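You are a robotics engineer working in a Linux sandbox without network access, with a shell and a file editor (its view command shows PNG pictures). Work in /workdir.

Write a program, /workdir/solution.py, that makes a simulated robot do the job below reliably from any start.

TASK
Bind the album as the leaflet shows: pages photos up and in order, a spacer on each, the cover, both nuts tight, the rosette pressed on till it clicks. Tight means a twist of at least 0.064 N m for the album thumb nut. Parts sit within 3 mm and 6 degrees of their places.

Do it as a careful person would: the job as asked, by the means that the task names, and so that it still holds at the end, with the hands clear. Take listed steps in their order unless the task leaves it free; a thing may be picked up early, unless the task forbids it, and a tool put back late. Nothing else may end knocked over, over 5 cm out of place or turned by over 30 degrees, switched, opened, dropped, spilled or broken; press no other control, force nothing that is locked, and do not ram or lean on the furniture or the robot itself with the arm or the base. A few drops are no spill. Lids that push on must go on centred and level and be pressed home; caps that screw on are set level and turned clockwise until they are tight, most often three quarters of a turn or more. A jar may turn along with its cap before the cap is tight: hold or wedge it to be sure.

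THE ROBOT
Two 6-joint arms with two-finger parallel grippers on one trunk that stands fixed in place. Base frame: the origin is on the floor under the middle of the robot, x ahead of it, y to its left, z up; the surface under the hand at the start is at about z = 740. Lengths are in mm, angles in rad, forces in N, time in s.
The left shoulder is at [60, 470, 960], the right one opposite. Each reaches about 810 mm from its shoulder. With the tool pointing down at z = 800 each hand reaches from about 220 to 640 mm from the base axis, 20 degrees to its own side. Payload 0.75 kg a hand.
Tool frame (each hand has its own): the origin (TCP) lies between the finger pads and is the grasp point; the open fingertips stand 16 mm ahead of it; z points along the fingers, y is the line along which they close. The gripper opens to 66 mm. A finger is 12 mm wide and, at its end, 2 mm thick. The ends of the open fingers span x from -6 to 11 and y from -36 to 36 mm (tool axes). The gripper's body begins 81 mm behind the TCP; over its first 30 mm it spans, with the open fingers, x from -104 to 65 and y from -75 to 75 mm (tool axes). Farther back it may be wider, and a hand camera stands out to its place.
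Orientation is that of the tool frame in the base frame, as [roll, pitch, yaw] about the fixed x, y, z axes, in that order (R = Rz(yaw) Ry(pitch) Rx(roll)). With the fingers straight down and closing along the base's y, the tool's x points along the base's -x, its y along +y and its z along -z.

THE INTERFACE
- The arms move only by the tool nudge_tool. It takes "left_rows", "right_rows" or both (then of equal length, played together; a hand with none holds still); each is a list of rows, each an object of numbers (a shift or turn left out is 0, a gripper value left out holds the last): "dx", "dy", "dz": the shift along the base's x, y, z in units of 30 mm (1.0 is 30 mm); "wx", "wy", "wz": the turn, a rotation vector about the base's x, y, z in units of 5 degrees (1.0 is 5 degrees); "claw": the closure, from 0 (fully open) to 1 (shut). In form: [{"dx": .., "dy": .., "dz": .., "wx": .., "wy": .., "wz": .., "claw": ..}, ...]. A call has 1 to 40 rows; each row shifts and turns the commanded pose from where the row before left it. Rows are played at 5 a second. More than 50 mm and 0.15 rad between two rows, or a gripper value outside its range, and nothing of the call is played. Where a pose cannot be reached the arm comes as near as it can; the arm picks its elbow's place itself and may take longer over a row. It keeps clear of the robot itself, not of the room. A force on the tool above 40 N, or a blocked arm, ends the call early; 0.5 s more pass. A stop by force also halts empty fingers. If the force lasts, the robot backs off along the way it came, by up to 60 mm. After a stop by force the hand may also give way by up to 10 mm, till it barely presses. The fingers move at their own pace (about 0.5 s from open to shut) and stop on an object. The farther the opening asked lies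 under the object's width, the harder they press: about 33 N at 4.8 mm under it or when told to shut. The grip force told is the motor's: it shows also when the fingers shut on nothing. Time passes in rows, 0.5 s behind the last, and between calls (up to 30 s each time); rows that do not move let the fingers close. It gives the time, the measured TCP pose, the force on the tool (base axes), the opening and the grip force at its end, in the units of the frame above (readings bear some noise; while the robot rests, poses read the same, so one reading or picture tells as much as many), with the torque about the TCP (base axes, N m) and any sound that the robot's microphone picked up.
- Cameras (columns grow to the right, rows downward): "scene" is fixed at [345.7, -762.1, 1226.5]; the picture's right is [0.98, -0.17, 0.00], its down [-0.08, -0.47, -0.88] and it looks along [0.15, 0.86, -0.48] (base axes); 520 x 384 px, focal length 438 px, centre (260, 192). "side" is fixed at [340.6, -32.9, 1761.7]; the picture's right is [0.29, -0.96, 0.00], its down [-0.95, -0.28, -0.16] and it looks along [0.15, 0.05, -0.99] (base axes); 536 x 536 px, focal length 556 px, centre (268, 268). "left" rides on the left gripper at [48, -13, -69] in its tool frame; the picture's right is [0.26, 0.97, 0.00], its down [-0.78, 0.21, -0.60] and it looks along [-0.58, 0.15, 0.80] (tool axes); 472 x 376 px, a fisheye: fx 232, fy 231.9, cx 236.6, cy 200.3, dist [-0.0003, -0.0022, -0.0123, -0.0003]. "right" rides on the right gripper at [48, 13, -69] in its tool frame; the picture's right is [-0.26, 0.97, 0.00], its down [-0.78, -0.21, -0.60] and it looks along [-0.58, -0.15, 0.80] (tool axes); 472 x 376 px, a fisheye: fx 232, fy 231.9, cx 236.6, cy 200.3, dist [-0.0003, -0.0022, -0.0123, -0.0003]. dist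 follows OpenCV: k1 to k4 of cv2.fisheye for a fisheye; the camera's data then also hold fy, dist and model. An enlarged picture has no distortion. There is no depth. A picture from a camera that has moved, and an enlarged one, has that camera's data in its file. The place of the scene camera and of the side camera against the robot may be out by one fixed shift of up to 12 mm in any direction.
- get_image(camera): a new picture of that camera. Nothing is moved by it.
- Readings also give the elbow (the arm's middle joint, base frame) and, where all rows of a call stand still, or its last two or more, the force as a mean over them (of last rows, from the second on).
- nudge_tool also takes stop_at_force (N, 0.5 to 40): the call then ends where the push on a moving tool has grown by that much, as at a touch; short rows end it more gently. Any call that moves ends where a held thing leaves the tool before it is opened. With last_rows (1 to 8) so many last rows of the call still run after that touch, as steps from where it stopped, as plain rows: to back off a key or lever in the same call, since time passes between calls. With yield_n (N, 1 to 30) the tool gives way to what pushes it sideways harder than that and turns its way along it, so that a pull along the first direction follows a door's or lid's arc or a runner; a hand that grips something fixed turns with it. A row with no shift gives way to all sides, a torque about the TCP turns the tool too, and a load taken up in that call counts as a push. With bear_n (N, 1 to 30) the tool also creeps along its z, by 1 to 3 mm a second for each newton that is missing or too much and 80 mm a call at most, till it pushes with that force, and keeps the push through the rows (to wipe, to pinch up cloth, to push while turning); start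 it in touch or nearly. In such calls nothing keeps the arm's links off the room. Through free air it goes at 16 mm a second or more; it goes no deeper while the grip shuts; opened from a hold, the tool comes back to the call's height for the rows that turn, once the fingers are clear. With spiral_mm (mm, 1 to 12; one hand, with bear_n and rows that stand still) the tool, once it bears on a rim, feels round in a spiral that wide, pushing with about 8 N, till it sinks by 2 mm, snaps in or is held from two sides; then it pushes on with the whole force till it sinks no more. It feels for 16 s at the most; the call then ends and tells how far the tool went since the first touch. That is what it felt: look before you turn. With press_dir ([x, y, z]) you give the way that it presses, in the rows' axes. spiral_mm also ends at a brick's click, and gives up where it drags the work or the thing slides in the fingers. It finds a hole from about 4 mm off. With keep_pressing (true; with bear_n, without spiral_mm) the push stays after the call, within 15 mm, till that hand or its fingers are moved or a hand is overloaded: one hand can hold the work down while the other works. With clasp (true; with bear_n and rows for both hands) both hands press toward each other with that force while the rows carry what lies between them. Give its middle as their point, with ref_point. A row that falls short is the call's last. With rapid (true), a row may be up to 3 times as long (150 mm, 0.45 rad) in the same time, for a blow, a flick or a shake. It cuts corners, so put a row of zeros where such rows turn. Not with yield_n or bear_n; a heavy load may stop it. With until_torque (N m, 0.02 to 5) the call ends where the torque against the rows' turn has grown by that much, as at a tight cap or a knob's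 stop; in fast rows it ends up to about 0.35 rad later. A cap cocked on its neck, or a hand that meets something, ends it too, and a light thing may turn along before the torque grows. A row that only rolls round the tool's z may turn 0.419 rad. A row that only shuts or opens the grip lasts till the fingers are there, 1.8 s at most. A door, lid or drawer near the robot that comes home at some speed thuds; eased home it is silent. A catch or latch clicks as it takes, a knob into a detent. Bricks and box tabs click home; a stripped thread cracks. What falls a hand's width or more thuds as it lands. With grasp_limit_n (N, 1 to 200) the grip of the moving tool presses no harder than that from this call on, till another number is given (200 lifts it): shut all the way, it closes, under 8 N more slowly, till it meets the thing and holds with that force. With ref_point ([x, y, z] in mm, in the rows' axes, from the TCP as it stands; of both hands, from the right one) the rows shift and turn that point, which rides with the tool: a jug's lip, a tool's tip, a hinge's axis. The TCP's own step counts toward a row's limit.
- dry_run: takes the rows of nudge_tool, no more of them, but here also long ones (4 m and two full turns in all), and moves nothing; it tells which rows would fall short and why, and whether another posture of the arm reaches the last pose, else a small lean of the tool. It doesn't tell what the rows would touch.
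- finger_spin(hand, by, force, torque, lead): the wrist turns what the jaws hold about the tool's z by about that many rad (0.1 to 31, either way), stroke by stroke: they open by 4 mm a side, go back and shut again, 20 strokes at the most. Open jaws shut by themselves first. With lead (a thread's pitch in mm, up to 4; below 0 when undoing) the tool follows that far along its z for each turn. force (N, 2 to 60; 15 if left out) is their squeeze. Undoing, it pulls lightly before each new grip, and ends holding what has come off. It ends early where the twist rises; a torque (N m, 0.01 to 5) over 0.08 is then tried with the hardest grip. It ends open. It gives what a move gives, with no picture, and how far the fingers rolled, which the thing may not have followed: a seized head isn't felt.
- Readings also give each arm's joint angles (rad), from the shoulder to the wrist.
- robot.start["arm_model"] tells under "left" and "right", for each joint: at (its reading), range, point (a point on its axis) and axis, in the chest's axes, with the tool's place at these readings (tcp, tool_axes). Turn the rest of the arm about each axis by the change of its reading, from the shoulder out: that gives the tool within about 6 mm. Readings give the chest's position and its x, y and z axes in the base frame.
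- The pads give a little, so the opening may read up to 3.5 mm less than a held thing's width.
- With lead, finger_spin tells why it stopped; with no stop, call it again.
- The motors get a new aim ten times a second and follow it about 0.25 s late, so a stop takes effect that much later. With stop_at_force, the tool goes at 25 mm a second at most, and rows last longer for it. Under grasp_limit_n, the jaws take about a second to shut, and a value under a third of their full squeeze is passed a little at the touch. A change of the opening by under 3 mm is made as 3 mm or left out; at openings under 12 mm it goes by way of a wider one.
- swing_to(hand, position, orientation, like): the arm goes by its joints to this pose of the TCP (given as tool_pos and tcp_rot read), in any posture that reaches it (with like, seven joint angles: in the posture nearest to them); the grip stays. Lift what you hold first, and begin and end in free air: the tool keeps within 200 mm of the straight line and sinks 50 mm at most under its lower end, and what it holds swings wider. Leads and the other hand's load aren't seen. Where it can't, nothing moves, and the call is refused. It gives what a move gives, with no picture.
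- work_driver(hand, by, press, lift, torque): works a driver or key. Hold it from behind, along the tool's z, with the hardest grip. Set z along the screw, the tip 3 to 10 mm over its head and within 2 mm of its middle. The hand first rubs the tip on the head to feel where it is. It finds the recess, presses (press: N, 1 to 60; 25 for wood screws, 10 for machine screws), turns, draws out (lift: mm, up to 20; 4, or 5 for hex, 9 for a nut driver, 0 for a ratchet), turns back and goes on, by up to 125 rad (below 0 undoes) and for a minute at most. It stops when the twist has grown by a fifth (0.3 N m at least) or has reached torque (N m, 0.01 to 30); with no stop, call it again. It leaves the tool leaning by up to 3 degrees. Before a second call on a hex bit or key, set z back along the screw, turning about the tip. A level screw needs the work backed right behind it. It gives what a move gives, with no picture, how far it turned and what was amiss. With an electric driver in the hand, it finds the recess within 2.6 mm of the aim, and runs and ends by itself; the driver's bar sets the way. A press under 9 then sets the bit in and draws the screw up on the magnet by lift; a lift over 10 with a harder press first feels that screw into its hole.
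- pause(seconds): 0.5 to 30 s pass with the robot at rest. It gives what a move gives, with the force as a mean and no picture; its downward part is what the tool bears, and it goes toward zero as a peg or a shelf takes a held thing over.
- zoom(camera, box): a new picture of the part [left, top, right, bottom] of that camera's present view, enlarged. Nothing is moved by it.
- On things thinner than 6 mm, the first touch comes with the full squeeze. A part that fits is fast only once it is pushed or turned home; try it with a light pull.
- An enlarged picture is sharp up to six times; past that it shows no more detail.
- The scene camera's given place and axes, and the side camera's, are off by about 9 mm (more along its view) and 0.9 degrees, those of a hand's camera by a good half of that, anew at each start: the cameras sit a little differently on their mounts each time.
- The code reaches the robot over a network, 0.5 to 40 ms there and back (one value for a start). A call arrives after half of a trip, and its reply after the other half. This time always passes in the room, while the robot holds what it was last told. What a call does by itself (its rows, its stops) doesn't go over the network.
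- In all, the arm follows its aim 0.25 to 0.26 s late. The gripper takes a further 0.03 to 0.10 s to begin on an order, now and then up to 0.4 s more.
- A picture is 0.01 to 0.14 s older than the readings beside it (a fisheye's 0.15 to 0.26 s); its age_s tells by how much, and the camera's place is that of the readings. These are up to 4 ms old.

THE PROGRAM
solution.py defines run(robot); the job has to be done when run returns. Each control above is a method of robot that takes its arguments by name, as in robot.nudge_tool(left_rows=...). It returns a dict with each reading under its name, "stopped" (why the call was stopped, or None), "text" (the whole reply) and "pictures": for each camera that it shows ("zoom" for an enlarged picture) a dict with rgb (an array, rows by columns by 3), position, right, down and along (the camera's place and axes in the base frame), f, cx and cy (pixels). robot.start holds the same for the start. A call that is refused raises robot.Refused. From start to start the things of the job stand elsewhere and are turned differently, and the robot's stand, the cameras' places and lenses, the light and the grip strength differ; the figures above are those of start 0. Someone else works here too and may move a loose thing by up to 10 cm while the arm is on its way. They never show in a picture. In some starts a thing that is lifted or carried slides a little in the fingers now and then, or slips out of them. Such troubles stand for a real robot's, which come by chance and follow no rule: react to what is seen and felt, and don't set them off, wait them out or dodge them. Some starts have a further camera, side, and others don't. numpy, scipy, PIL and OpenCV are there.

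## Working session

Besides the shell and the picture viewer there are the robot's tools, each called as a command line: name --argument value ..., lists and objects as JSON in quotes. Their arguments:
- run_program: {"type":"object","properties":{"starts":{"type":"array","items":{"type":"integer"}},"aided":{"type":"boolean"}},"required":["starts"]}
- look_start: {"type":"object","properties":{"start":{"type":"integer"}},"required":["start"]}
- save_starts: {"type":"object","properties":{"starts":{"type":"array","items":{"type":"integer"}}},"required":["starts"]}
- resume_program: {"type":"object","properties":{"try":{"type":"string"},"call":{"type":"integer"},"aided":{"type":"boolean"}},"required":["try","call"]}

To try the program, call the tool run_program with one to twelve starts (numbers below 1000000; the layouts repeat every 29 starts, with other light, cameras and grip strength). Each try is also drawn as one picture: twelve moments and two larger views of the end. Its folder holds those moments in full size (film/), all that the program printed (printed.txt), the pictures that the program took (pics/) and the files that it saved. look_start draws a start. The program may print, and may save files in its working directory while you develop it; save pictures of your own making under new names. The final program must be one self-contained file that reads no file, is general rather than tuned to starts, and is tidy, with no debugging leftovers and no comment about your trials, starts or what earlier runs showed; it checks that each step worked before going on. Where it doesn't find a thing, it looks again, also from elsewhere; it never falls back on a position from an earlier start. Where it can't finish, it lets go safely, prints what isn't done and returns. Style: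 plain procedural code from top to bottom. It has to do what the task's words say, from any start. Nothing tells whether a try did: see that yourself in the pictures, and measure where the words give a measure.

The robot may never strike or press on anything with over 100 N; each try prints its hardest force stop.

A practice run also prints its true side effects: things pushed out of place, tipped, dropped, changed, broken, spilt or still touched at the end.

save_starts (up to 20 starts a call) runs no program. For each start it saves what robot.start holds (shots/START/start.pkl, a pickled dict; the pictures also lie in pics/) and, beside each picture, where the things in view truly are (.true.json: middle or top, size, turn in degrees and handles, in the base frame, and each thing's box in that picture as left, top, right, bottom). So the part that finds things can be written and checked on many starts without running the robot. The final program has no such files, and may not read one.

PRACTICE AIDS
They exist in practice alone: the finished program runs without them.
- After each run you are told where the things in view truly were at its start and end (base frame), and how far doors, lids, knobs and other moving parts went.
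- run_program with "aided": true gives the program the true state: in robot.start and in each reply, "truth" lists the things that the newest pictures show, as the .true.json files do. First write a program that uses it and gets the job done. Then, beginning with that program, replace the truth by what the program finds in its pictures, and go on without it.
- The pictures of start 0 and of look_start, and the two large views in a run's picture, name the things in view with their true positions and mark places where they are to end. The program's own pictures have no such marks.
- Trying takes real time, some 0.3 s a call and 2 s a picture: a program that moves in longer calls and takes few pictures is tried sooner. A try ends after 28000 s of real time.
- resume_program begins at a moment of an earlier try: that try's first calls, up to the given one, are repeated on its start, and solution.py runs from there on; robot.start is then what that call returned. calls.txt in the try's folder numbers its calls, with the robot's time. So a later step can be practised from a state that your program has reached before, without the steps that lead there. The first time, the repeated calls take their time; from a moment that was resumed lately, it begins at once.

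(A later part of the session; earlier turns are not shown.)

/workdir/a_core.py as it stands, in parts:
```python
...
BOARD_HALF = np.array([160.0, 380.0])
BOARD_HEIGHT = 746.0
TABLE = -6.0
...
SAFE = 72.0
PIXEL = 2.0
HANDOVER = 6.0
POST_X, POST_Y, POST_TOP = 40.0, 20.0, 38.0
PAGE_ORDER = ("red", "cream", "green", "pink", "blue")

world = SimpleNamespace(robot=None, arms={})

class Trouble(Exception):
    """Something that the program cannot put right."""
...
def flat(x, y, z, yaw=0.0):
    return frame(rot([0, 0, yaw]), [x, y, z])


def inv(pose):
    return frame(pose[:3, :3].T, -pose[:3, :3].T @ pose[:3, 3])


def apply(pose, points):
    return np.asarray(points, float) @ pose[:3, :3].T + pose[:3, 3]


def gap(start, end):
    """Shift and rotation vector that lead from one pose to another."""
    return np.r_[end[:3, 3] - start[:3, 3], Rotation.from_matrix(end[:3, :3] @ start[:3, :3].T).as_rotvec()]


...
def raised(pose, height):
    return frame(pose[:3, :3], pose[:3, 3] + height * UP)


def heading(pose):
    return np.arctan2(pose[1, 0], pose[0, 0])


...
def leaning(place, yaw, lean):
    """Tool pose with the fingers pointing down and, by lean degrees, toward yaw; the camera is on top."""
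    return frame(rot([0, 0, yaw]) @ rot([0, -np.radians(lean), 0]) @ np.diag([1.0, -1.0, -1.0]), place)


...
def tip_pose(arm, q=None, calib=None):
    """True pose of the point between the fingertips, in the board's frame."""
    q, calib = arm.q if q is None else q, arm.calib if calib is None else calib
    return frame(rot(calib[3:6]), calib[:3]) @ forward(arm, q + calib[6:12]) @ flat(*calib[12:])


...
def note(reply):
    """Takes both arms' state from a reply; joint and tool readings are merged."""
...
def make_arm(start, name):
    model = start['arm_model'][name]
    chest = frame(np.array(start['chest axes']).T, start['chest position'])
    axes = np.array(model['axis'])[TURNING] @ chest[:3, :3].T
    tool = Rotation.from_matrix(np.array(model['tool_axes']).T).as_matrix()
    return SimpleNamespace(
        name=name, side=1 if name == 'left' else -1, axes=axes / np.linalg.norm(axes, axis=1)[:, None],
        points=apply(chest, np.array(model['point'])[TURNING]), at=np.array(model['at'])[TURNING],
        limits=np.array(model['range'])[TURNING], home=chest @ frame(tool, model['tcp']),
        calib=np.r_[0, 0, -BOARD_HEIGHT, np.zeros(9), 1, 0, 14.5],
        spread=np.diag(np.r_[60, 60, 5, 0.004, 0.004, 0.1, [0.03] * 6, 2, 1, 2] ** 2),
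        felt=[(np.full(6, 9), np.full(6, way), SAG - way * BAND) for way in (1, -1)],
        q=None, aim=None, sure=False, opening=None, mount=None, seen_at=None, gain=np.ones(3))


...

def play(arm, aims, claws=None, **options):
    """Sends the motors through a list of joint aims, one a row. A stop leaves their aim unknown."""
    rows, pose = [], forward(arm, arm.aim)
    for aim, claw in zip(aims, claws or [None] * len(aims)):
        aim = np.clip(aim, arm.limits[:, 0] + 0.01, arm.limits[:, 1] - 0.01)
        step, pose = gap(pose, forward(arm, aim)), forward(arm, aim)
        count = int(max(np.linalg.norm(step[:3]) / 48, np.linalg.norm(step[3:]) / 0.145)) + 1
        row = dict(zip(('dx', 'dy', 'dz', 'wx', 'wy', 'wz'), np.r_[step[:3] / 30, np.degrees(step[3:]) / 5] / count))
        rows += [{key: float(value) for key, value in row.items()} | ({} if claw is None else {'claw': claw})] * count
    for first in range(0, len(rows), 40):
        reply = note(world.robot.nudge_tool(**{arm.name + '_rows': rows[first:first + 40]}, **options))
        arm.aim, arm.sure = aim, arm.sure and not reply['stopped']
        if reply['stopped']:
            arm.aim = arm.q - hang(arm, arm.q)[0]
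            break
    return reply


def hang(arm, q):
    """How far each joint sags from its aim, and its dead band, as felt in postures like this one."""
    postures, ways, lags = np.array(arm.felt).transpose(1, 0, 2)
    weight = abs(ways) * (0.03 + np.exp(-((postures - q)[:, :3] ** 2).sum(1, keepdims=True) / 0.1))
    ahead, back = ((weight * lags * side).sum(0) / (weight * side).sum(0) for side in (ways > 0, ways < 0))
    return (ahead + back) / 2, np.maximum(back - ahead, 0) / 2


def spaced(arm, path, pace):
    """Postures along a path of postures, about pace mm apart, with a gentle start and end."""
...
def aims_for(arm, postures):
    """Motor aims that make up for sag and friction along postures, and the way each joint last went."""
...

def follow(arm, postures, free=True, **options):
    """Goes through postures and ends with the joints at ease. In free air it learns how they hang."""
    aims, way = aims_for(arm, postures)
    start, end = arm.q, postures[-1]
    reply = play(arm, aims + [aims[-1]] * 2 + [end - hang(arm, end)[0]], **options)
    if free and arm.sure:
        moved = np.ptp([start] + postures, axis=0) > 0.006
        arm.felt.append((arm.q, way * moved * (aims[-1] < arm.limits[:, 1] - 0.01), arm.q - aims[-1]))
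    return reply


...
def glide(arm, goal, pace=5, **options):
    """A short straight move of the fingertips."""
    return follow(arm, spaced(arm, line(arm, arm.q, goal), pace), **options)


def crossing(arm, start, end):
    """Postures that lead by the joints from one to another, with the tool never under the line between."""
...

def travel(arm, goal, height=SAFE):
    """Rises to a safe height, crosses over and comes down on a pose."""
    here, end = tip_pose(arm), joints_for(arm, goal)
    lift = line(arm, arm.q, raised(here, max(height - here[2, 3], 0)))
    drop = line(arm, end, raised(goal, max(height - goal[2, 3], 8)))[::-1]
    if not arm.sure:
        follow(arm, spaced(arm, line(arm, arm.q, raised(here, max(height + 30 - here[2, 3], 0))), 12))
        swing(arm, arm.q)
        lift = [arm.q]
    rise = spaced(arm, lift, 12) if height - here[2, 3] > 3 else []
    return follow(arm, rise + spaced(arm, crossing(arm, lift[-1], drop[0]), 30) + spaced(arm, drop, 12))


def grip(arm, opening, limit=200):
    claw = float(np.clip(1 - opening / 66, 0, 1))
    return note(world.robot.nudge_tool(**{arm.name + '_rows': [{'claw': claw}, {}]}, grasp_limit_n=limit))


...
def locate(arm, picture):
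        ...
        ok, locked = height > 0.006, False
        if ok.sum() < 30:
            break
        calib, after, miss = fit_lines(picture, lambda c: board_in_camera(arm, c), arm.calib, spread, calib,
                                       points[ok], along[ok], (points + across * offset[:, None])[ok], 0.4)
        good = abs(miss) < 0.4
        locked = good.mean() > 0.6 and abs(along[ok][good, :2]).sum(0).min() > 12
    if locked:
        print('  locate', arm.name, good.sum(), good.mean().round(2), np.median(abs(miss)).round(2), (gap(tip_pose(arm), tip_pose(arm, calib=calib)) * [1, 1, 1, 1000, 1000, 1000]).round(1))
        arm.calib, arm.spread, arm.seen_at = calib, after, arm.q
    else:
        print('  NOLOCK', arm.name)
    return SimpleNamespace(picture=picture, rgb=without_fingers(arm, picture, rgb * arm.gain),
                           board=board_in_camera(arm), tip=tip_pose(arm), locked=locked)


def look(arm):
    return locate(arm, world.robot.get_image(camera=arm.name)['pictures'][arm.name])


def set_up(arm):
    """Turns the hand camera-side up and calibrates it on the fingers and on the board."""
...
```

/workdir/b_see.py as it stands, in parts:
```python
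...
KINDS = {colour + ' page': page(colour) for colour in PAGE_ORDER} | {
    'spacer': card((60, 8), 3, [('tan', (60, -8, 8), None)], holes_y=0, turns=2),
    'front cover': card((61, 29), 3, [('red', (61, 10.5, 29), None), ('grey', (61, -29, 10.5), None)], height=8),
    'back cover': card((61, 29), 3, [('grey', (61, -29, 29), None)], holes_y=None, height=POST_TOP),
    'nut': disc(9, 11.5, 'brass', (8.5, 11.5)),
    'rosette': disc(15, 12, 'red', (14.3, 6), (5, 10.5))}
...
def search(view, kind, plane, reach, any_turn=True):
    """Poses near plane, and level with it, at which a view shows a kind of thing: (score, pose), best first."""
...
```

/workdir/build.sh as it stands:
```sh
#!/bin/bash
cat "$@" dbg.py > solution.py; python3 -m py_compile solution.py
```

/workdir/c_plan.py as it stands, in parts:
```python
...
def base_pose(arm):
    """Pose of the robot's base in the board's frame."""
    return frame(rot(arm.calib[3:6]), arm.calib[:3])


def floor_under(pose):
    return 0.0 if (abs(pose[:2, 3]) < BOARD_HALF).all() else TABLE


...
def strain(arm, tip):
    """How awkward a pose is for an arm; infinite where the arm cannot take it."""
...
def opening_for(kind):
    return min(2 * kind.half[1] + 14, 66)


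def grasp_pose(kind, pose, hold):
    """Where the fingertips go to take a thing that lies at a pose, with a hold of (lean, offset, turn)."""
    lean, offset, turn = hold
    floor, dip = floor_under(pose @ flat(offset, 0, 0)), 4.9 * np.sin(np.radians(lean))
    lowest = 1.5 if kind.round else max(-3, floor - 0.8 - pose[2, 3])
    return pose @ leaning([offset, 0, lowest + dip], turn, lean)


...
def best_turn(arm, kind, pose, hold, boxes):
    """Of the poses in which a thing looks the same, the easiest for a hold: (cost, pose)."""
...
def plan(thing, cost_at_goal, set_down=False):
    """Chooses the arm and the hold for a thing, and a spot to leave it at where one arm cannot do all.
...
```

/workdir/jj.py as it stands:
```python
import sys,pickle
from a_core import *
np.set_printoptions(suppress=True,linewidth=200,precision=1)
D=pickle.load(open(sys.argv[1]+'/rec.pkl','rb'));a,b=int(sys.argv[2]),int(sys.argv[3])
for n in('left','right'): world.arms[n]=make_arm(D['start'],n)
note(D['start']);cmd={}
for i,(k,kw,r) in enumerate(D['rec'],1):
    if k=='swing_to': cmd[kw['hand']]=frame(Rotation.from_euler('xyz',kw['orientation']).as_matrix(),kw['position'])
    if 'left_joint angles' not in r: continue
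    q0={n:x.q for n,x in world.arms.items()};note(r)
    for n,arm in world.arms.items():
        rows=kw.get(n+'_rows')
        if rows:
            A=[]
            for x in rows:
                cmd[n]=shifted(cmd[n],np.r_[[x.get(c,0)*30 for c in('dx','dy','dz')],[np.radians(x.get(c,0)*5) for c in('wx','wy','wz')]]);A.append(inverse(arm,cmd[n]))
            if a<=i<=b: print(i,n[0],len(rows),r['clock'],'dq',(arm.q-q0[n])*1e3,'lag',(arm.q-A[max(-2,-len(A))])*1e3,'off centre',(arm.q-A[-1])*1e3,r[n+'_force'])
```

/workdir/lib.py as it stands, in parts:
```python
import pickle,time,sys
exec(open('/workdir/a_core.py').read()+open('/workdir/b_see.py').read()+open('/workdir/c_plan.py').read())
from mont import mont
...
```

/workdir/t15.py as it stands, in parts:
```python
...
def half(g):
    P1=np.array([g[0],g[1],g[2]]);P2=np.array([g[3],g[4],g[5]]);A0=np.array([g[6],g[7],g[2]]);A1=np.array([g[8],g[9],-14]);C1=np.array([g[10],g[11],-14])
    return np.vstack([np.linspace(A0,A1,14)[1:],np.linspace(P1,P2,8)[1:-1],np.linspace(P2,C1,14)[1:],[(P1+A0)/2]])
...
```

```bash
cd /workdir && python3 - <<'E'
s=open('a_core.py').read()
s=s.replace('''def follow(arm, postures, free=True, **options):
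    """Goes through postures and ends with the joints at ease. In free air it learns how they hang."""
    aims, way = aims_for(arm, postures)
    start, end = arm.q, postures[-1]
    reply = play(arm, aims + [aims[-1]] * 2 + [end - hang(arm, end)[0]], **options)
''','''def follow(arm, postures, free=True, opening=None, after=0, **options):
    """Goes through postures and ends with the joints at ease. In free air it learns how they hang."""
    aims, way = aims_for(arm, postures)
    start, end = arm.q, postures[-1]
    openings = [None] * after + [opening] * (len(aims) + 3 - after)
    reply = play(arm, aims + [aims[-1]] * 2 + [end - hang(arm, end)[0]], openings, **options)
''')
s=s.replace("def play(arm, aims, claws=None, **options):","def play(arm, aims, openings, **options):")
s=s.replace("for aim, claw in zip(aims, claws or [None] * len(aims)):","for aim, opening in zip(aims, openings):")
s=s.replace('''        row = dict(zip(('dx', 'dy', 'dz', 'wx', 'wy', 'wz'), np.r_[step[:3] / 30, np.degrees(step[3:]) / 5] / count))
        rows += [{key: float(value) for key, value in row.items()} | ({} if claw is None else {'claw': claw})] * count
''','''        values = (np.r_[step[:3] / 30, np.degrees(step[3:]) / 5] / count).tolist()
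        values += [] if opening is None else [float(1 - opening / 66)]
        rows += [dict(zip(('dx', 'dy', 'dz', 'wx', 'wy', 'wz', 'claw'), values))] * count
''')
s=s.replace("def travel(arm, goal, height=SAFE):","def travel(arm, goal, height=SAFE, opening=None):")
s=s.replace("    return follow(arm, rise + spaced(arm, crossing(arm, lift[-1], drop[0]), 30) + spaced(arm, drop, 12))",
"    return follow(arm, rise + spaced(arm, crossing(arm, lift[-1], drop[0]), 30) + spaced(arm, drop, 12),\n                  opening=opening, after=len(rise))")
s=s.replace("q=None, aim=None, sure=False,","q=None, aim=None, sure=False, parked=False, held=None,")
s=s.replace("world = SimpleNamespace(robot=None, arms={})","world = SimpleNamespace(robot=None, arms={}, things=[], rails=[], jig=None, album=None, stack=3.0)")
s=s.replace("        print('  locate', arm.name, good.sum()","        if np.linalg.norm(gap(tip_pose(arm), tip_pose(arm, calib=calib))[:3]) > 4: print('  locate', arm.name, good.sum()")
open('a_core.py','w').write(s)
E
cat > d_work.py <<'E'


# ------------------------------------------------------------ looking round

def park(arm):
    if not arm.parked:
        travel(arm, base_pose(arm) @ leaning([320, arm.side * 290, BOARD_HEIGHT + 110], 0, 5), 100, opening=66)
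        arm.parked = True


def call_up(arm):
    """Gives one arm the whole board."""
    for other in world.arms.values():
        if other is not arm:
            park(other)
    arm.parked = False


def overlaps(pose, thing):
    return (abs(apply(inv(thing.pose), pose[:3, 3])[:2]) < thing.kind.half + 3).all()


def settled(kind, pose):
    """A fitted pose made level, and put on the board or the table where it must lie on it."""
    x, y, z = pose[:3, 3]
    beyond = (abs(pose[:2, 3]) - BOARD_HALF).max()
    if kind.round:
        z = 0 if beyond < 0 else TABLE if beyond > kind.half[0] + 1 else TABLE / 2
    elif z < floor_under(pose) + 2.5:
        z = floor_under(pose)
    return flat(x, y, z, heading(pose))


def take_stock(view):
    """Looks for all things whose place is not known."""
    for name, kind in KINDS.items():
        missing = [thing for thing in world.things if thing.kind is kind and thing.pose is None]
        plane = flat(*inv(view.board)[:2, 3], 0 if kind.round or name == 'back cover' else 5)
        for score, pose in search(view, kind, plane, 330) if missing else ():
            taken = any(overlaps(pose, thing) for thing in world.things if thing.pose is not None)
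            if missing and score > 0.45 and not taken and (abs(pose[:2, 3]) < BOARD_HALF + (150, 110)).all():
                pose, quality = refine(view, kind, pose, 3, 0.03)
                print('  found', name, round(score, 2), round(quality, 2), pose[:3, 3].round(1), np.degrees(heading(pose)).round())
                if score > 0.55 and quality > 0.6:
                    missing.pop(0).pose = settled(kind, pose)


def survey():
    """Looks from one place after another till every thing has been seen."""
    for x, y, lean in ((380, 260, 40), (380, -50, 40), (380, -290, 40), (540, -280, 33), (280, -120, 25),
                       (540, 240, 33), (300, -340, 20), (300, 120, 25), (500, -60, 33)):
        if all(thing.pose is not None for thing in world.things):
            return
        arm = world.arms['left' if y > 0 else 'right']
        poses = [base_pose(arm) @ leaning([x, y, BOARD_HEIGHT + 160], yaw, lean - less)
                 for yaw in (0, -0.3, -0.6) for less in (0, 10, 20)]
        call_up(arm)
        travel(arm, next(pose for pose in poses if strain(arm, pose) < 3), 160, opening=66)
        take_stock(look(arm))
    raise Trouble('not found: ' + ', '.join(thing.name for thing in world.things if thing.pose is None))


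def sight(view, thing):
    """Finds a thing in a close view, where it was or else anywhere. True if it has kept its place."""
    others = [other for other in world.things if other is not thing and other.pose is not None]
    for score, pose in search(view, thing.kind, thing.pose, 20, any_turn=False):
        pose, quality = refine(view, thing.kind, pose, 3, 0.04)
        print('  sight', thing.name, round(score, 2), round(quality, 2), (gap(thing.pose, pose) * K).round(1))
        if score > 0.4 and quality > 0.6:
            thing.pose = settled(thing.kind, pose)
            return True
    print('  MOVED', thing.name)
    thing.pose = None
    take_stock(view)
    return False


# ------------------------------------------------------ taking and leaving

def holding(arm, kind):
    return abs(arm.opening - 2 * kind.half[1] + 1) < 4


def pick(arm, thing, hold):
    """Takes a thing, if it still lies where it was last seen."""
    kind = thing.kind
    call_up(arm)
    travel(arm, raised(grasp_pose(kind, thing.pose, hold), 22), opening=66)
    if not sight(look(arm), thing):
        return False
    goal = grasp_pose(kind, thing.pose, hold)
    glide(arm, raised(goal, 6), opening=opening_for(kind))
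    for _ in range(3):
        glide(arm, goal, 3, free=False)
        miss = gap(tip_pose(arm), goal)
        if miss[2] > -1.1 and np.linalg.norm(miss[:2]) < 2.5:
            break
    grip(arm, 0, GRIP)
    print('  pick', thing.name, (miss * K).round(1), (gap(tip_pose(arm), goal) * K).round(1), arm.opening)
    if not holding(arm, kind):
        grip(arm, opening_for(kind))
        return False
    x, _, z = apply(inv(thing.pose @ flat(0, 0, 0, hold[2])), tip_pose(arm)[:3, 3])
    arm.held = inv(flat(0, 0, 0, hold[2]) @ leaning([x, 0, z], 0, hold[0]))
    return True


def measure_hold(arm, thing):
    """Looks how the thing sits in the fingers. False if it is not there as it should be."""
    view = look(arm)
    pose, quality = refine(view, thing.kind, view.tip @ arm.held, 1, (0.015, 0.015 if thing.kind.round else 0.06))
    print('  hold', round(quality, 2), (gap(np.eye(4), inv(view.tip @ arm.held) @ pose) * K).round(1), arm.opening)
    if quality < 0.6 or not holding(arm, thing.kind):
        return False
    arm.held = inv(view.tip) @ pose
    return True


def lowest_finger(tip):
    return apply(tip, [[-4.9, 0, 0], [4.9, 0, 0]])[:, 2].min()


def let_go(arm, thing, pose):
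    """Lowers the held thing till it or the fingers are just above a level pose, and opens them."""
    goal = pose @ inv(arm.held)
    glide(arm, raised(goal, max(pose[2, 3] - lowest_finger(goal), 0) + 1), free=False)
    print('  release', (gap(pose, tip_pose(arm) @ arm.held) * K).round(1))
    grip(arm, min(2 * thing.kind.half[1] + 8, 66))
    arm.held, thing.pose = None, pose


def put_down(arm, thing, spot):
    travel(arm, raised(spot @ inv(arm.held), 14))
    let_go(arm, thing, spot)


# ---------------------------------------------------------------- the stack

def layer_pose(kind, height):
    """Where a flat part belongs when its underside is at this height."""
    return world.album @ flat(0, POST_Y - kind.holes_y, height)


def hole_miss(arm, kind, goal):
    holes = [[side * POST_X, kind.holes_y, 0] for side in (1, -1)]
    return apply(tip_pose(arm) @ arm.held, holes) - apply(goal, holes)


def thread(arm, thing, turn):
    """Brings the held part's holes over the posts and lowers it onto them. True once it is on both."""
    kind = thing.kind
    travel(arm, layer_pose(kind, POST_TOP + 14) @ turn @ inv(arm.held))
    for dx, dy in ((0, 0), (0, 0), (0, 1.2), (0, -1.2), (1.2, 0), (-1.2, 0), (0, 0)):
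        if not measure_hold(arm, thing):
            return False
        goal = flat(dx, dy, 0) @ layer_pose(kind, POST_TOP) @ turn
        for _ in range(5):
            glide(arm, raised(goal, 5) @ inv(arm.held), 3)
            miss = hole_miss(arm, kind, goal)
            print('  above', miss.round(1).tolist())
            if np.linalg.norm(miss[:, :2], axis=1).max() < 0.8 and miss[:, 2].min() > 1:
                break
        glide(arm, raised(goal, -6.5) @ inv(arm.held), 3, free=False)
        if not measure_hold(arm, thing):
            return False
        miss = hole_miss(arm, kind, goal)
        print('  in', miss.round(1).tolist())
        if miss[:, 2].max() < -3 and abs(miss[:, :2]).max() < 3:
            return True
        glide(arm, raised(goal, 12) @ inv(arm.held))
    return False


def look_at_album(arm, kind, height):
    """Checks that a flat part lies on top of the album, and takes the album's place from it."""
    travel(arm, raised(tip_pose(arm), 58 - tip_pose(arm)[2, 3]), 50, opening=66)
    expected = layer_pose(kind, height)
    pose, quality = refine(look(arm), kind, expected, 2, 0.03)
    miss = gap(expected, pose)
    print('  seated', round(quality, 2), (miss * K).round(1))
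    if quality < 0.55 or abs(miss[:3]).max() > 4 or abs(miss[3:]).max() > 0.06:
        return False
    world.album = flat(*pose[:2, 3], 0, heading(pose)) @ flat(0, kind.holes_y - POST_Y, 0)
    return True


def stack_up(thing):
    """Threads one flat part onto the posts."""
    kind = thing.kind
    for _ in range(8):
        survey()
        seat = layer_pose(kind, world.stack)
        arm, hold, thing.pose, spot = plan(
            thing, lambda arm, hold: best_turn(arm, kind, raised(seat, 4), hold, None)[0])
        if not pick(arm, thing, hold):
            continue
        if spot is not None:
            put_down(arm, thing, spot)
            continue
        turn = inv(raised(seat, 4)) @ best_turn(arm, kind, raised(seat, 4), hold, None)[1]
        if not thread(arm, thing, turn):
            raise Trouble('thread')
        let_go(arm, thing, layer_pose(kind, max(world.stack, 7)) @ turn)
        if not look_at_album(arm, kind, world.stack):
            raise Trouble('seat')
        thing.bound, thing.pose = True, seat
        world.stack += kind.edges[0][0, 2]
        return
    raise Trouble('the %s could not be threaded' % thing.name)


def prepare(robot):
    world.robot = robot
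    world.arms = {name: make_arm(robot.start, name) for name in ('right', 'left')}
    note(robot.start)
    for arm in world.arms.values():
        set_up(arm)
        if arm.name == 'right':
            park(arm)
    names = ['back cover'] + [name for colour in PAGE_ORDER for name in (colour + ' page', 'spacer')]
    world.things = [SimpleNamespace(name=name, kind=KINDS[name], pose=None, bound=False)
                    for name in names + ['front cover', 'nut', 'nut', 'rosette']]
    survey()
    for thing in world.things[1:12]:
        x, y = (52, 24) if thing.name == 'spacer' else (30, 20)
        world.rails += [(thing.pose @ flat(side * x, 0, 0), (2, y), 7) for side in (1, -1)]
    spacers = [thing for thing in world.things if thing.name == 'spacer']
    for thing, pose in zip(spacers, sorted((thing.pose for thing in spacers), key=lambda pose: abs(pose[1, 3]))):
        thing.pose = pose
    back, arm = world.things[0], world.arms['left']
    back.pose = flat(*back.pose[:2, 3], 0, np.arctan(np.tan(heading(back.pose))))
    call_up(arm)
    travel(arm, back.pose @ leaning([-10, 10, 60], -0.4, 36))
    if not sight(look(arm), back):
        raise Trouble('back')
    back.bound = True
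    world.album = world.jig = flat(*back.pose[:2, 3], 0, heading(back.pose))


def assemble():
    for thing in world.things[1:12]:
        if not thing.bound:
            stack_up(thing)


def run(robot):
    prepare(robot)
    assemble()
E
sed -i 's/^HANDOVER = 6.0$/HANDOVER = 6.0\nGRIP = 15/' a_core.py
cat > dbg.py <<'E'


import pickle, time, traceback, copy, os
np.set_printoptions(suppress=True, linewidth=200, precision=2)
K = np.array([1, 1, 1, 1000, 1000, 1000])
REC, VIEWS, STATES = [], [], {}


class Proxy:
    def __init__(s, robot):
        s.r = robot; s.start = robot.start; s.Refused = robot.Refused; s.n = 0

    def __getattr__(s, k):
        f = getattr(s.r, k)
        def g(**kw):
            r = f(**kw); s.n += 1
            REC.append((k, kw, r))
            t = r.get('text', '')
            if r.get('stopped') or r.get('sound') or 'sound' in t or 'short' in t or 'heard' in t:
                print('   [call %d %s] %s' % (s.n, k, ' | '.join(l for l in t.split('\n') if not l.startswith(('left_', 'right_', 'chest', 'clock')))[:400]))
            return r
        return g


def checkpoint(tag):
    d = {k: v for k, v in vars(world).items() if k != 'robot'}
    STATES[world.robot.n] = pickle.dumps(d)
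    print('CHECKPOINT', tag, 'call', world.robot.n)


def _wrap(name):
    f = globals()[name]
    def g(*a, **kw):
        r = f(*a, **kw); checkpoint(name + ' ' + getattr(a[0], 'name', '') if a and name != 'prepare' else name); return r
    globals()[name] = g


for _n in ('prepare', 'stack_up', 'screw_on', 'press_on'):
    if _n in globals(): _wrap(_n)
_locate, _refine = locate, refine
def locate(arm, picture):
    v = _locate(arm, picture); v.n = world.robot.n; v.arm = arm.name; v.fits = []; VIEWS.append(v); return v
def refine(view, kind, pose, *a, **kw):
    r = _refine(view, kind, pose, *a, **kw)
    if hasattr(view, 'fits'): view.fits.append(([n for n in KINDS if KINDS[n] is kind][0], pose, a, r))
    return r


_run = run
def run(robot):
    t0 = time.time()
    p = Proxy(robot)
    try:
        if 'RESUME' in globals():
            vars(world).update(pickle.loads(pickle.load(open('/workdir/runs/%s/states.pkl' % RESUME[0], 'rb'))[RESUME[1]]))
            world.robot = p; p.n = RESUME[1]
            for t in world.things: t.kind = KINDS[t.name]
            globals()[RESUME[2]]()
        else:
            _run(p)
    except Exception:
        print(traceback.format_exc()[-900:])
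    print('calls', p.n, 'real', round(time.time() - t0))
    for v in VIEWS: v.rgb = v.rgb.astype(np.float16)
    pickle.dump(dict(start=robot.start, rec=REC, views=VIEWS), open('rec.pkl', 'wb'))
    pickle.dump(STATES, open('states.pkl', 'wb'))
E
./build.sh a_core.py b_see.py c_plan.py d_work.py; df -h /workdir | tail -1
```

```text
/dev/vda        252G  2.2G   79G   3% /
```

run_program --starts '[1]'

```text
start 1: the program ran to its end; ended at 320 s after 134 calls; force stops 0; side effects: none; picture: runs/016_start1/film.png
truly, at the start (base frame, mm): red album page middle [635.0, 295.0, 755.0], turned -90.0 degrees; spacer strip middle [480.0, -100.0, 754.0], turned -90.0 degrees; cream album page middle [480.0, 205.0, 755.0], turned -90.0 degrees; spacer strip middle [480.0, -148.0, 754.0], turned -90.0 degrees; green album page middle [480.0, 385.0, 755.0], turned -90.0 degrees; spacer strip middle [480.0, -196.0, 754.0], turned -90.0 degrees; pink album page middle [635.0, 205.0, 755.0], turned -90.0 degrees; spacer strip middle [480.0, -244.0, 754.0], turned -90.0 degrees; blue album page middle [480.0, 295.0, 755.0], turned -90.0 degrees; spacer strip middle [480.0, -292.0, 754.0], turned -90.0 degrees; album front cover middle [635.0, -105.0, 757.0], turned -90.0 degrees; album thumb nut middle [445.0, -41.0, 752.0], turned -41.0 degrees; album thumb nut middle [428.0, -348.0, 746.0], turned -21.0 degrees; red rosette middle [690.0, -222.0, 752.0], turned -56.0 degrees; album back cover middle [505.0, 50.0, 765.0], turned -90.0 degrees; brown project board middle [560.0, 50.0, 746.0], turned -90.0 degrees
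truly, at the end (base frame, mm): red album page middle [506.0, 49.0, 751.0], turned -90.0 degrees; spacer strip middle [505.0, 69.0, 752.0], turned -90.0 degrees; cream album page middle [504.0, 50.0, 756.0], turned -90.0 degrees; spacer strip middle [505.0, 70.0, 768.0], turned -90.0 degrees; green album page middle [480.0, 385.0, 755.0], turned -90.0 degrees; spacer strip middle [480.0, -196.0, 754.0], turned -90.0 degrees; pink album page middle [635.0, 205.0, 755.0], turned -90.0 degrees; spacer strip middle [480.0, -244.0, 754.0], turned -90.0 degrees; blue album page middle [480.0, 295.0, 755.0], turned -90.0 degrees; spacer strip middle [480.0, -292.0, 754.0], turned -90.0 degrees; album front cover middle [635.0, -105.0, 757.0], turned -90.0 degrees; album thumb nut middle [445.0, -41.0, 752.0], turned -40.0 degrees; album thumb nut middle [428.0, -348.0, 746.0], turned -21.0 degrees; red rosette middle [690.0, -222.0, 752.0], turned -56.0 degrees; album back cover middle [505.0, 50.0, 765.0], turned -90.0 degrees; brown project board middle [560.0, 50.0, 746.0], turned -90.0 degrees
 2.9], [-0.4, 1.2, 3.3]]
  above [[-1.1, 1.3, 1.2], [-1.1, 1.4, 1.6]]
  above [[-0.3, 0.6, 2.6], [-0.3, 0.7, 2.6]]
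  hold 0.91 [-0.3  0.2  1.   0.2  1.6 -0.8] 15.2
  in [[1.1, -0.2, -0.9], [1.1, -0.2, -1.3]]
  hold 0.86 [ 0.2 -0.1  0.1 -2.5  5.9 -0.3] 15.2
  above [[-0.9, -0.2, 2.8], [-0.9, -0.1, 3.3]]
  above [[0.6, -0.8, 7.8], [0.6, -0.6, 7.6]]
  above [[-1.3, 0.3, 1.1], [-1.3, 0.4, 1.7]]
  above [[0.1, -0.7, 9.0], [0.1, -0.8, 9.0]]
  hold 0.73 [ 0.1 -0.  -0.1  0.3  2.   0.3] 15.2
  in [[-0.2, 1.3, -7.4], [-0.2, 1.2, -7.1]]
  release [-0.7  0.4 -0.9  5.4  3.2  0.5]
  seated 0.97 [-0.4 -0.3  0.  -2.8  9.8 -5.4]
CHECKPOINT stack_up spacer call 92
  plan cream page 0.0 left (31, 0, 0) -0.0 None
  sight cream page 0.73 0.96 [ 1.1 -0.5 -2.2 -1.8  0.3  1.7]
  pick cream page [ 0.3  0.8  0.5 11.2  9.8  3.2] [-0.3  0.4 -0.1  7.5 12.9  5.8] 55.4
  hold 0.88 [0.2 0.2 0.3 5.8 6.9 7.8] 55.4
  above [[-1.3, 1.6, 2.4], [-1.3, 1.3, 3.7]]
  above [[0.0, 0.6, 5.8], [0.0, 0.3, 6.5]]
  hold 0.97 [ 0.1 -0.   0.   0.6  1.9 -0.3] 55.4
  in [[-0.1, 1.2, -6.5], [-0.1, 0.6, -5.7]]
  release [-0.6  1.   2.8 17.5 13.2  4.3]
  seated 0.98 [-0.5  1.3  0.3 -2.6  4.1  3.1]
CHECKPOINT stack_up cream page call 107
  plan spacer 6.6 right (31, -12, 0) 0.0 (array([-125.,  -64.,    0.]), np.float64(0.0))
  sight spacer 0.83 1.0 [ 0.1  0.   0.1  5.6  1.6 -2.2]
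  pick spacer [-0.4  1.4  0.8 -1.1  0.9  0.8] [-0.8  1.   0.5 -2.5  3.  -0. ] 15.2
  release [ 0.7 -0.5  4.3 -4.5 -2.7 -2.3]
  plan spacer 0.3 left (31, -12, 0) 0.0 None
  sight spacer 0.8 1.0 [ 0.6 -0.5 -0.3 -0.6 -5.4  1.6]
  pick spacer [-0.   0.5 -1.9  6.   8.4  8.6] [-0.1 -0.7 -1.4  6.   8.7 10.6] 15.2
  hold 0.91 [ 0.5  0.3 -1.1 -0.4 84.3 -0.6] 14.8
  above [[0.7, -0.9, 4.4], [0.7, -0.7, 4.3]]
  above [[0.3, 0.2, 7.9], [0.3, -0.1, 7.8]]
  hold 0.88 [ 0.4  0.2 -0.1 -2.  16.5 -2.6] 14.8
  in [[0.4, -0.3, -5.5], [0.4, 0.0, -4.2]]
  release [ 2.1 -0.6  7.4 -4.  -8.9  0.4]
  seated 0.62 [-6.  -0.5 -0.1 -3.   8.7  1.4]
Traceback (most recent call last):
  File "solution.py", line 1098, in run
    _run(p)
    ~~~~^^^
  File "solution.py", line 1038, in run
    assemble()
    ~~~~~~~~^^
  File "solution.py", line 1033, in assemble
    stack_up(thing)
    ~~~~~~~~^^^^^^^
  File "solution.py", line 1072, in g
    r = f(*a, **kw); checkpoint(name + ' ' + getattr(a[0], 'name', '') if a and name != 'prepare' else name); return r
  File "solution.py", line 995, in stack_up
    raise Trouble('seat')
<run_path>.Trouble: seat

calls 134 real 337
```

```bash
cd /workdir && head -60 runs/016_start1/printed.txt | cut -c1-150; python3 jj.py runs/016_start1 58 134 | cut -c1-200 | awk 'NR%1==0' | tail -32
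```

```text
mount right [ 0.36 -0.9  -2.13  0.   -0.01  0.01] 91 92 0.06968764100976585
board right 653 0.18821426999000818 [-570.05  -60.46 -746.85   -0.     -0.      0.04   -0.      0.01   -0.     -0.05    0.     -0.      0.92   -0.01  
rim [0.78 1.52 2.8 ]
mount left [-4.62  4.1   6.6   0.01 -0.01 -0.01] 83 92 0.06286598263885815
board left 587 0.19728772599409203 [-568.85  -44.5  -747.39   -0.     -0.     -0.02    0.      0.     -0.01   -0.05   -0.01    0.      0.86    0.01   
  locate left 463 0.88 0.15 [ 0.3 -5.2 -1.3  7.7 -0.3  1.4]
rim [1.3  2.73 4.86]
  found red page 0.54 1.0 [ 73.7 244.7   7.5] -0.0
  found cream page 0.69 1.0 [-81.1 155.6   9.2] -0.0
  found green page 0.89 1.0 [-80.4 334.6   7.6] -0.0
  found pink page 0.66 1.0 [ 72.4 155.4   8.5] -0.0
  found blue page 0.93 1.0 [-80.7 244.7   9.1] 0.0
  found back cover 0.85 0.94 [-53.8  -0.1   0.2] 1.0
  found nut 0.89 1.0 [-115.6  -90.     0.8] -0.0
  found nut 0.52 0.54 [ 61.4 231.4   0. ] -0.0
  found rosette 0.46 0.81 [ 29.  260.7  -0.9] -0.0
  found red page 0.45 0.51 [  76.6 -116.6    6. ] 180.0
  found spacer 0.91 0.99 [ -79.8 -342.8    6.1] 1.0
  found spacer 0.87 0.98 [ -79.7 -294.6    6.1] 0.0
  found spacer 0.83 0.98 [ -79.9 -149.9    6.9] 0.0
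  found spacer 0.82 0.98 [ -79.8 -246.3    6.2] 0.0
  found spacer 0.79 0.98 [ -80.  -197.9    6.8] 0.0
  found front cover 0.58 0.5 [  33.4 -154.7    6.2] -0.0
  found nut 0.77 1.0 [-134.4 -389.4    0.5] 0.0
  found rosette 0.52 0.6 [  29.4 -131.7   -1.2] -0.0
  found red page 0.49 0.54 [  69.  -150.     3.7] 1.0
  found front cover 0.68 0.97 [  74.6 -156.2    7.4] 1.0
  found rosette 0.6 1.0 [ 129.6 -271.8    1.7] -0.0
  found red page 0.89 1.0 [ 74.7 244.7   7.8] 0.0
  sight back cover 0.95 0.89 [ -1.4   0.2  -0.6   5.4 -15.8  -4.1]
CHECKPOINT prepare call 37
  plan red page 0.0 left (31, 0, 0) 0.0 None
  sight red page 0.81 0.99 [ 0.3  0.4 -0.7 -3.   0.4 -4.1]
  pick red page [ 1.1 -0.1  0.3 -1.5 -3.3  2.9] [-0.7 -0.8 -0.8 -0.5  5.6 -3.4] 55.4
  hold 0.96 [ 0.8  0.1  0.1 -1.6 -2.7 -1. ] 55.4
  above [[-0.7, 1.2, 2.0], [-0.7, 1.1, 2.3]]
  above [[-0.9, 1.2, 3.0], [-0.9, 1.1, 3.2]]
  above [[-0.5, 0.6, 3.0], [-0.5, 0.8, 2.9]]
  above [[-0.1, 0.3, 4.3], [-0.1, 0.6, 4.1]]
  hold 0.93 [-0.1 -0.   0.1  0.6 -1.7  0.1] 55.4
  in [[-0.4, -0.8, -5.9], [-0.4, -0.3, -6.1]]
  release [ 0.4 -1.1  3.9 -6.7 -6.  -8.5]
  seated 0.97 [ 0.3 -0.3  0.6 -0.4  1.3 -5.2]
CHECKPOINT stack_up red page call 54
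  plan spacer 7.4 right (31, 0, 0) 0.0 (array([-216., -172.,   -6.]), np.float64(-52.0))
  sight spacer 0.7 1.0 [-0.  -0.  -0.2  1.3 -3.2 -1.4]
  pick spacer [-1.4  1.5 -0.9  6.2 -3.9  7.5] [-1.8  0.8 -0.9  5.2  1.4  1.6] 15.2
  release [-0.2  0.2  3.6  3.7  1.3  0.4]
  plan spacer 0.2 left (31, 0, 0) -52.0 None
  sight spacer 0.74 1.0 [-1.4 -2.4  0.4  4.4 -2.2 -5.3]
  pick spacer [-1.   0.  -1.5 14.2  8.4  4.3] [-1.1  0.3 -2.2 17.   6.6  2.7] 15.2
  locate left 284 0.9 0.1 [-1.8  3.7 -3.9  7.7  7.7 -0.1]
  hold 0.85 [ 0.4  0.1 -0.1 -1.6 -1.  -2.7] 15.2
  above [[-1.1, 1.7, 0.9], [-1.1, 1.4, 1.7]]
  above [[0.1, 0.8, 2.6], [0.1, 0.7, 2.8]]
  above [[-0.4, 1.6, 2.9], [-0.4, 1.2, 3.3]]
  above [[-1.1, 1.3, 1.2], [-1.1, 1.4, 1.6]]
  above [[-0.3, 0.6, 2.6], [-0.3, 0.7, 2.6]]
  hold 0.91 [-0.3  0.2  1.   0.2  1.6 -0.8] 15.2
  in [[1.1, -0.2, -0.9], [1.1, -0.2, -1.3]]
95 l 10 225.9 dq [   0.1   49.7   -1.3 -113.2  -45.6  127.4] lag [ 2.2  5.3  7.4  4.1  3.2 -1. ] off centre [ 1.5 21.3  7.4  1.   1.5  3.7] [0.8, -1.1, 0.2]
96 l 7 227.9 dq [  0.2  15.7  -2.3 -22.8  -5.8  26.2] lag [ 2.3  6.1  6.4  9.5  4.8 -4.3] off centre [ 1.7 21.8  6.4  6.7  3.1 -0.5] [0.9, -1.7, -1.6]
97 l 2 229.4 dq [-0.2 -0.6 -0.1 -6.4  2.2  1.5] lag [ 1.5 21.2  6.3  0.3  5.3  1. ] off centre [ 1.5 21.2  6.3  0.3  5.3  1. ] [-0.5, 0.9, 0.8]
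98 l 27 235.3 dq [ 192.9  252.3 -715.5  463.5  445.5 -402.8] lag [ -1.9  11.9   8.6   8.7   1.3 -11.4] off centre [ 0.4 29.9 -4.   5.7 -1.3 -7. ] [2.5, -2.8, -1.7]
100 l 9 237.8 dq [ 0.9 14.7  8.3 -7.4 -2.6  6.6] lag [-2.2  6.5 11.2  7.  -2.6 -8.8] off centre [ 0.3 24.2 11.2  3.8 -2.6 -3.9] [-0.6, -0.2, -1.4]
101 l 6 239.6 dq [-0.1 -4.7  0.5 -4.7 -3.8  4. ] lag [ 0.6 40.8  3.4  6.8  5.7 -9.9] off centre [ 0.6 22.9  3.4  3.5  3.2 -4.7] [-2.3, 3.9, -1.1]
102 l 11 242.3 dq [  1.1  23.4   0.  -15.5 -14.8  24.2] lag [ 1.5  7.3  2.9  2.3  8.4 -2.3] off centre [ 1.5 25.2  2.9 -1.1  5.9  3.2] [0.6, -0.6, -1.8]
104 l 10 245.0 dq [  0.1  38.8  -1.3 -15.9 -29.9  22.7] lag [  0.8   9.5   1.6   9.1   8.7 -12.6] off centre [ 0.8 27.4  1.6  5.7  6.2 -7. ] [-3.2, 4.4, -0.9]
105 l 2 245.9 dq [ 0.1  0.4 -1.8 -4.4  1.5  7. ] lag [ 0.9 27.8 -0.2  1.3  7.7 -0. ] off centre [ 0.9 27.8 -0.2  1.3  7.7 -0. ] [1.0, -1.3, -1.6]
106 l 13 249.1 dq [ -0.4 -91.1   8.3  39.1  67.9 -62.6] lag [ 1.2  2.3 26.4 -1.4 -3.6  0.6] off centre [ 1.2 20.1 15.2 -4.8 -6.1  6.1] [3.2, -1.5, -1.8]
108 l 29 256.7 dq [-260.6 -809.6 1052.4  491.5  -36.7 -505.8] lag [ 8.6  7.   1.6 -3.3 -2.6  9.1] off centre [ 6.6 24.7  4.2 -1.1 -3.3  7.2] [3.7, -2.2, -3.7]
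109 r 22 261.6 dq [ 166.2  604.2 -503.1 -717.1 -265.2  762.9] lag [-4.3  3.6 13.5  4.1  0.5 -5.3] off centre [-2.2 17.9  7.1  1.9 -1.6  0.4] [2.0, 2.9, -1.7]
111 r 10 264.4 dq [  0.1  38.3   0.5 -49.5 -24.8  57.2] lag [-6.1  3.9  8.1  2.9  1.2 -3.5] off centre [-3.7 18.4  8.1  0.6 -0.7  2.3] [1.4, 1.4, -1.8]
112 r 8 266.7 dq [  0.4  16.1  -0.2 -17.1  -8.8  19.6] lag [-5.6  6.1  7.3  6.3  3.2 -6.9] off centre [-3.2 20.7  7.3  4.1  1.4 -1.2] [1.2, 2.0, -1.3]
113 r 2 268.4 dq [ 0.  -0.3 -0.2 -3.5 -1.4  2.9] lag [-3.1 20.4  7.   0.6  0.   1.7] off centre [-3.1 20.4  7.   0.6  0.   1.7] [0.1, 0.3, 0.3]
114 r 31 275.1 dq [ 240.4  204.2 -462.5  216.9  316.5  -74.5] lag [ -5.    8.1   5.3  10.7   4.7 -13.7] off centre [-3.5 22.6  0.6  7.8  2.4 -8.1] [0.3, 0.9, -0.5]
115 r 7 277.1 dq [  2.2  19.8  -0.3 -19.4  -9.7  24.5] lag [-3.9  7.8  4.6  0.7  4.7 -4. ] off centre [-2.  21.8  4.6 -3.4  1.9  3.1] [1.1, 2.3, -2.1]
116 r 2 278.0 dq [-0.1 -0.3  0.   2.2  0.5  0. ] lag [-2.1 21.6  4.6 -1.2  2.5  3.2] off centre [-2.1 21.6  4.6 -1.2  2.5  3.2] [-1.3, -2.1, 0.2]
117 r 35 285.6 dq [-403.7 -866.1  957.3  585.4   -1.6 -790.9] lag [ 2.6  6.2 -3.4 -8.   2.6 -3.1] off centre [ 2.6 22.2  2.4 -2.6  0.3  3.9] [3.1, 2.1, -1.7]
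118 l 28 291.8 dq [  451.1   912.9 -1116.9  -530.9   105.    714.7] lag [-0.7 11.7  6.5  6.2  7.8 -9.5] off centre [ 1.6 29.6 -3.6  3.3  6.  -4.4] [4.3, -7.8, -1.9]
120 l 9 294.3 dq [ -0.1  28.5   2.2 -11.7 -34.7  20. ] lag [  2.2   6.6   4.9   9.    5.1 -11. ] off centre [ 2.2 24.2  4.9  6.   3.  -5.6] [2.3, -3.7, -1.4]
121 l 7 296.4 dq [ -0.1   7.4   0.6 -10.3 -11.8  12.1] lag [ 2.2  3.6  3.3  6.   6.2 -9.3] off centre [ 2.2 21.3  3.3  2.8  3.9 -3.6] [1.3, -4.1, 4.2]
122 l 5 297.9 dq [ 0.1 -0.4  2.1 -3.9 -4.5 -5.3] lag [  2.4   3.5   4.8   2.3   2.3 -14.9] off centre [ 2.4 21.1  4.8 -0.9  0.1 -9.2] [-0.3, 0.1, 2.7]
123 l 5 299.4 dq [ 0.6 -0.5  1.4 -3.9 -0.7 10.6] lag [ 3.1  3.9  4.1 -3.8  1.7 -5.4] off centre [ 3.1 21.5  4.1 -3.8  1.7  0.3] [3.1, -5.3, 1.0]
124 l 2 301.4 dq [-1.4 -3.5  9.4 -3.  -6.5  1.7] lag [ 1.7 18.  13.4 -6.7 -4.9  2. ] off centre [ 1.7 18.  13.4 -6.7 -4.9  2. ] [2.1, -2.5, 0.7]
125 l 24 306.7 dq [-197.7 -202.3  218.    35.7  -90.6 -184.9] lag [4.4 4.7 9.5 0.9 3.4 2.9] off centre [ 2.1 22.1 20.2 -2.4  1.1  8.3] [1.5, -1.5, -1.9]
127 l 8 309.0 dq [  25.4   10.5   42.  -168.4  -55.3  169.4] lag [-0.7 10.7 -4.5  3.6  3.5 -5.9] off centre [ 1.8 27.9  2.6  0.6  1.3 -1.1] [2.9, -4.3, -1.1]
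128 l 5 310.5 dq [ 0.1 -7.9  1.9  4.9  6.9 -0.2] lag [ 1.5 35.4  8.5 -2.2  0.2  8. ] off centre [ 1.5 18.3  8.5  0.9  2.4  3. ] [0.9, -1.0, 0.0]
129 l 12 313.5 dq [ -0.6  23.7   3.6 -22.1 -23.   19. ] lag [ 1.   2.8 10.2  1.7 -0.1 -9. ] off centre [ 1.  20.  10.2 -1.3 -2.3 -4. ] [-0.5, 1.4, -1.3]
131 l 11 316.4 dq [  5.4  37.5   2.3 -74.7 -23.4  83.9] lag [-2.  -3.8  8.6 -2.9  3.5 -0.4] off centre [ 0.5 13.6  8.6 -6.   1.1  4.7] [-2.0, 3.4, 2.8]
132 l 2 317.3 dq [ 0.1  0.3 -0.8  4.   0.2 -0.4] lag [ 0.6 13.9  7.9 -2.   1.4  4.4] off centre [ 0.6 13.9  7.9 -2.   1.4  4.4] [-2.3, 3.6, 1.3]
133 l 12 320.2 dq [ -0.  -80.3   2.8  66.8  53.2 -86.5] lag [ 1.7  3.1  8.4  7.2  5.7 -5.5] off centre [ 1.7 20.   8.4  4.2  3.6 -0.7] [-0.5, 0.9, -1.2]
```

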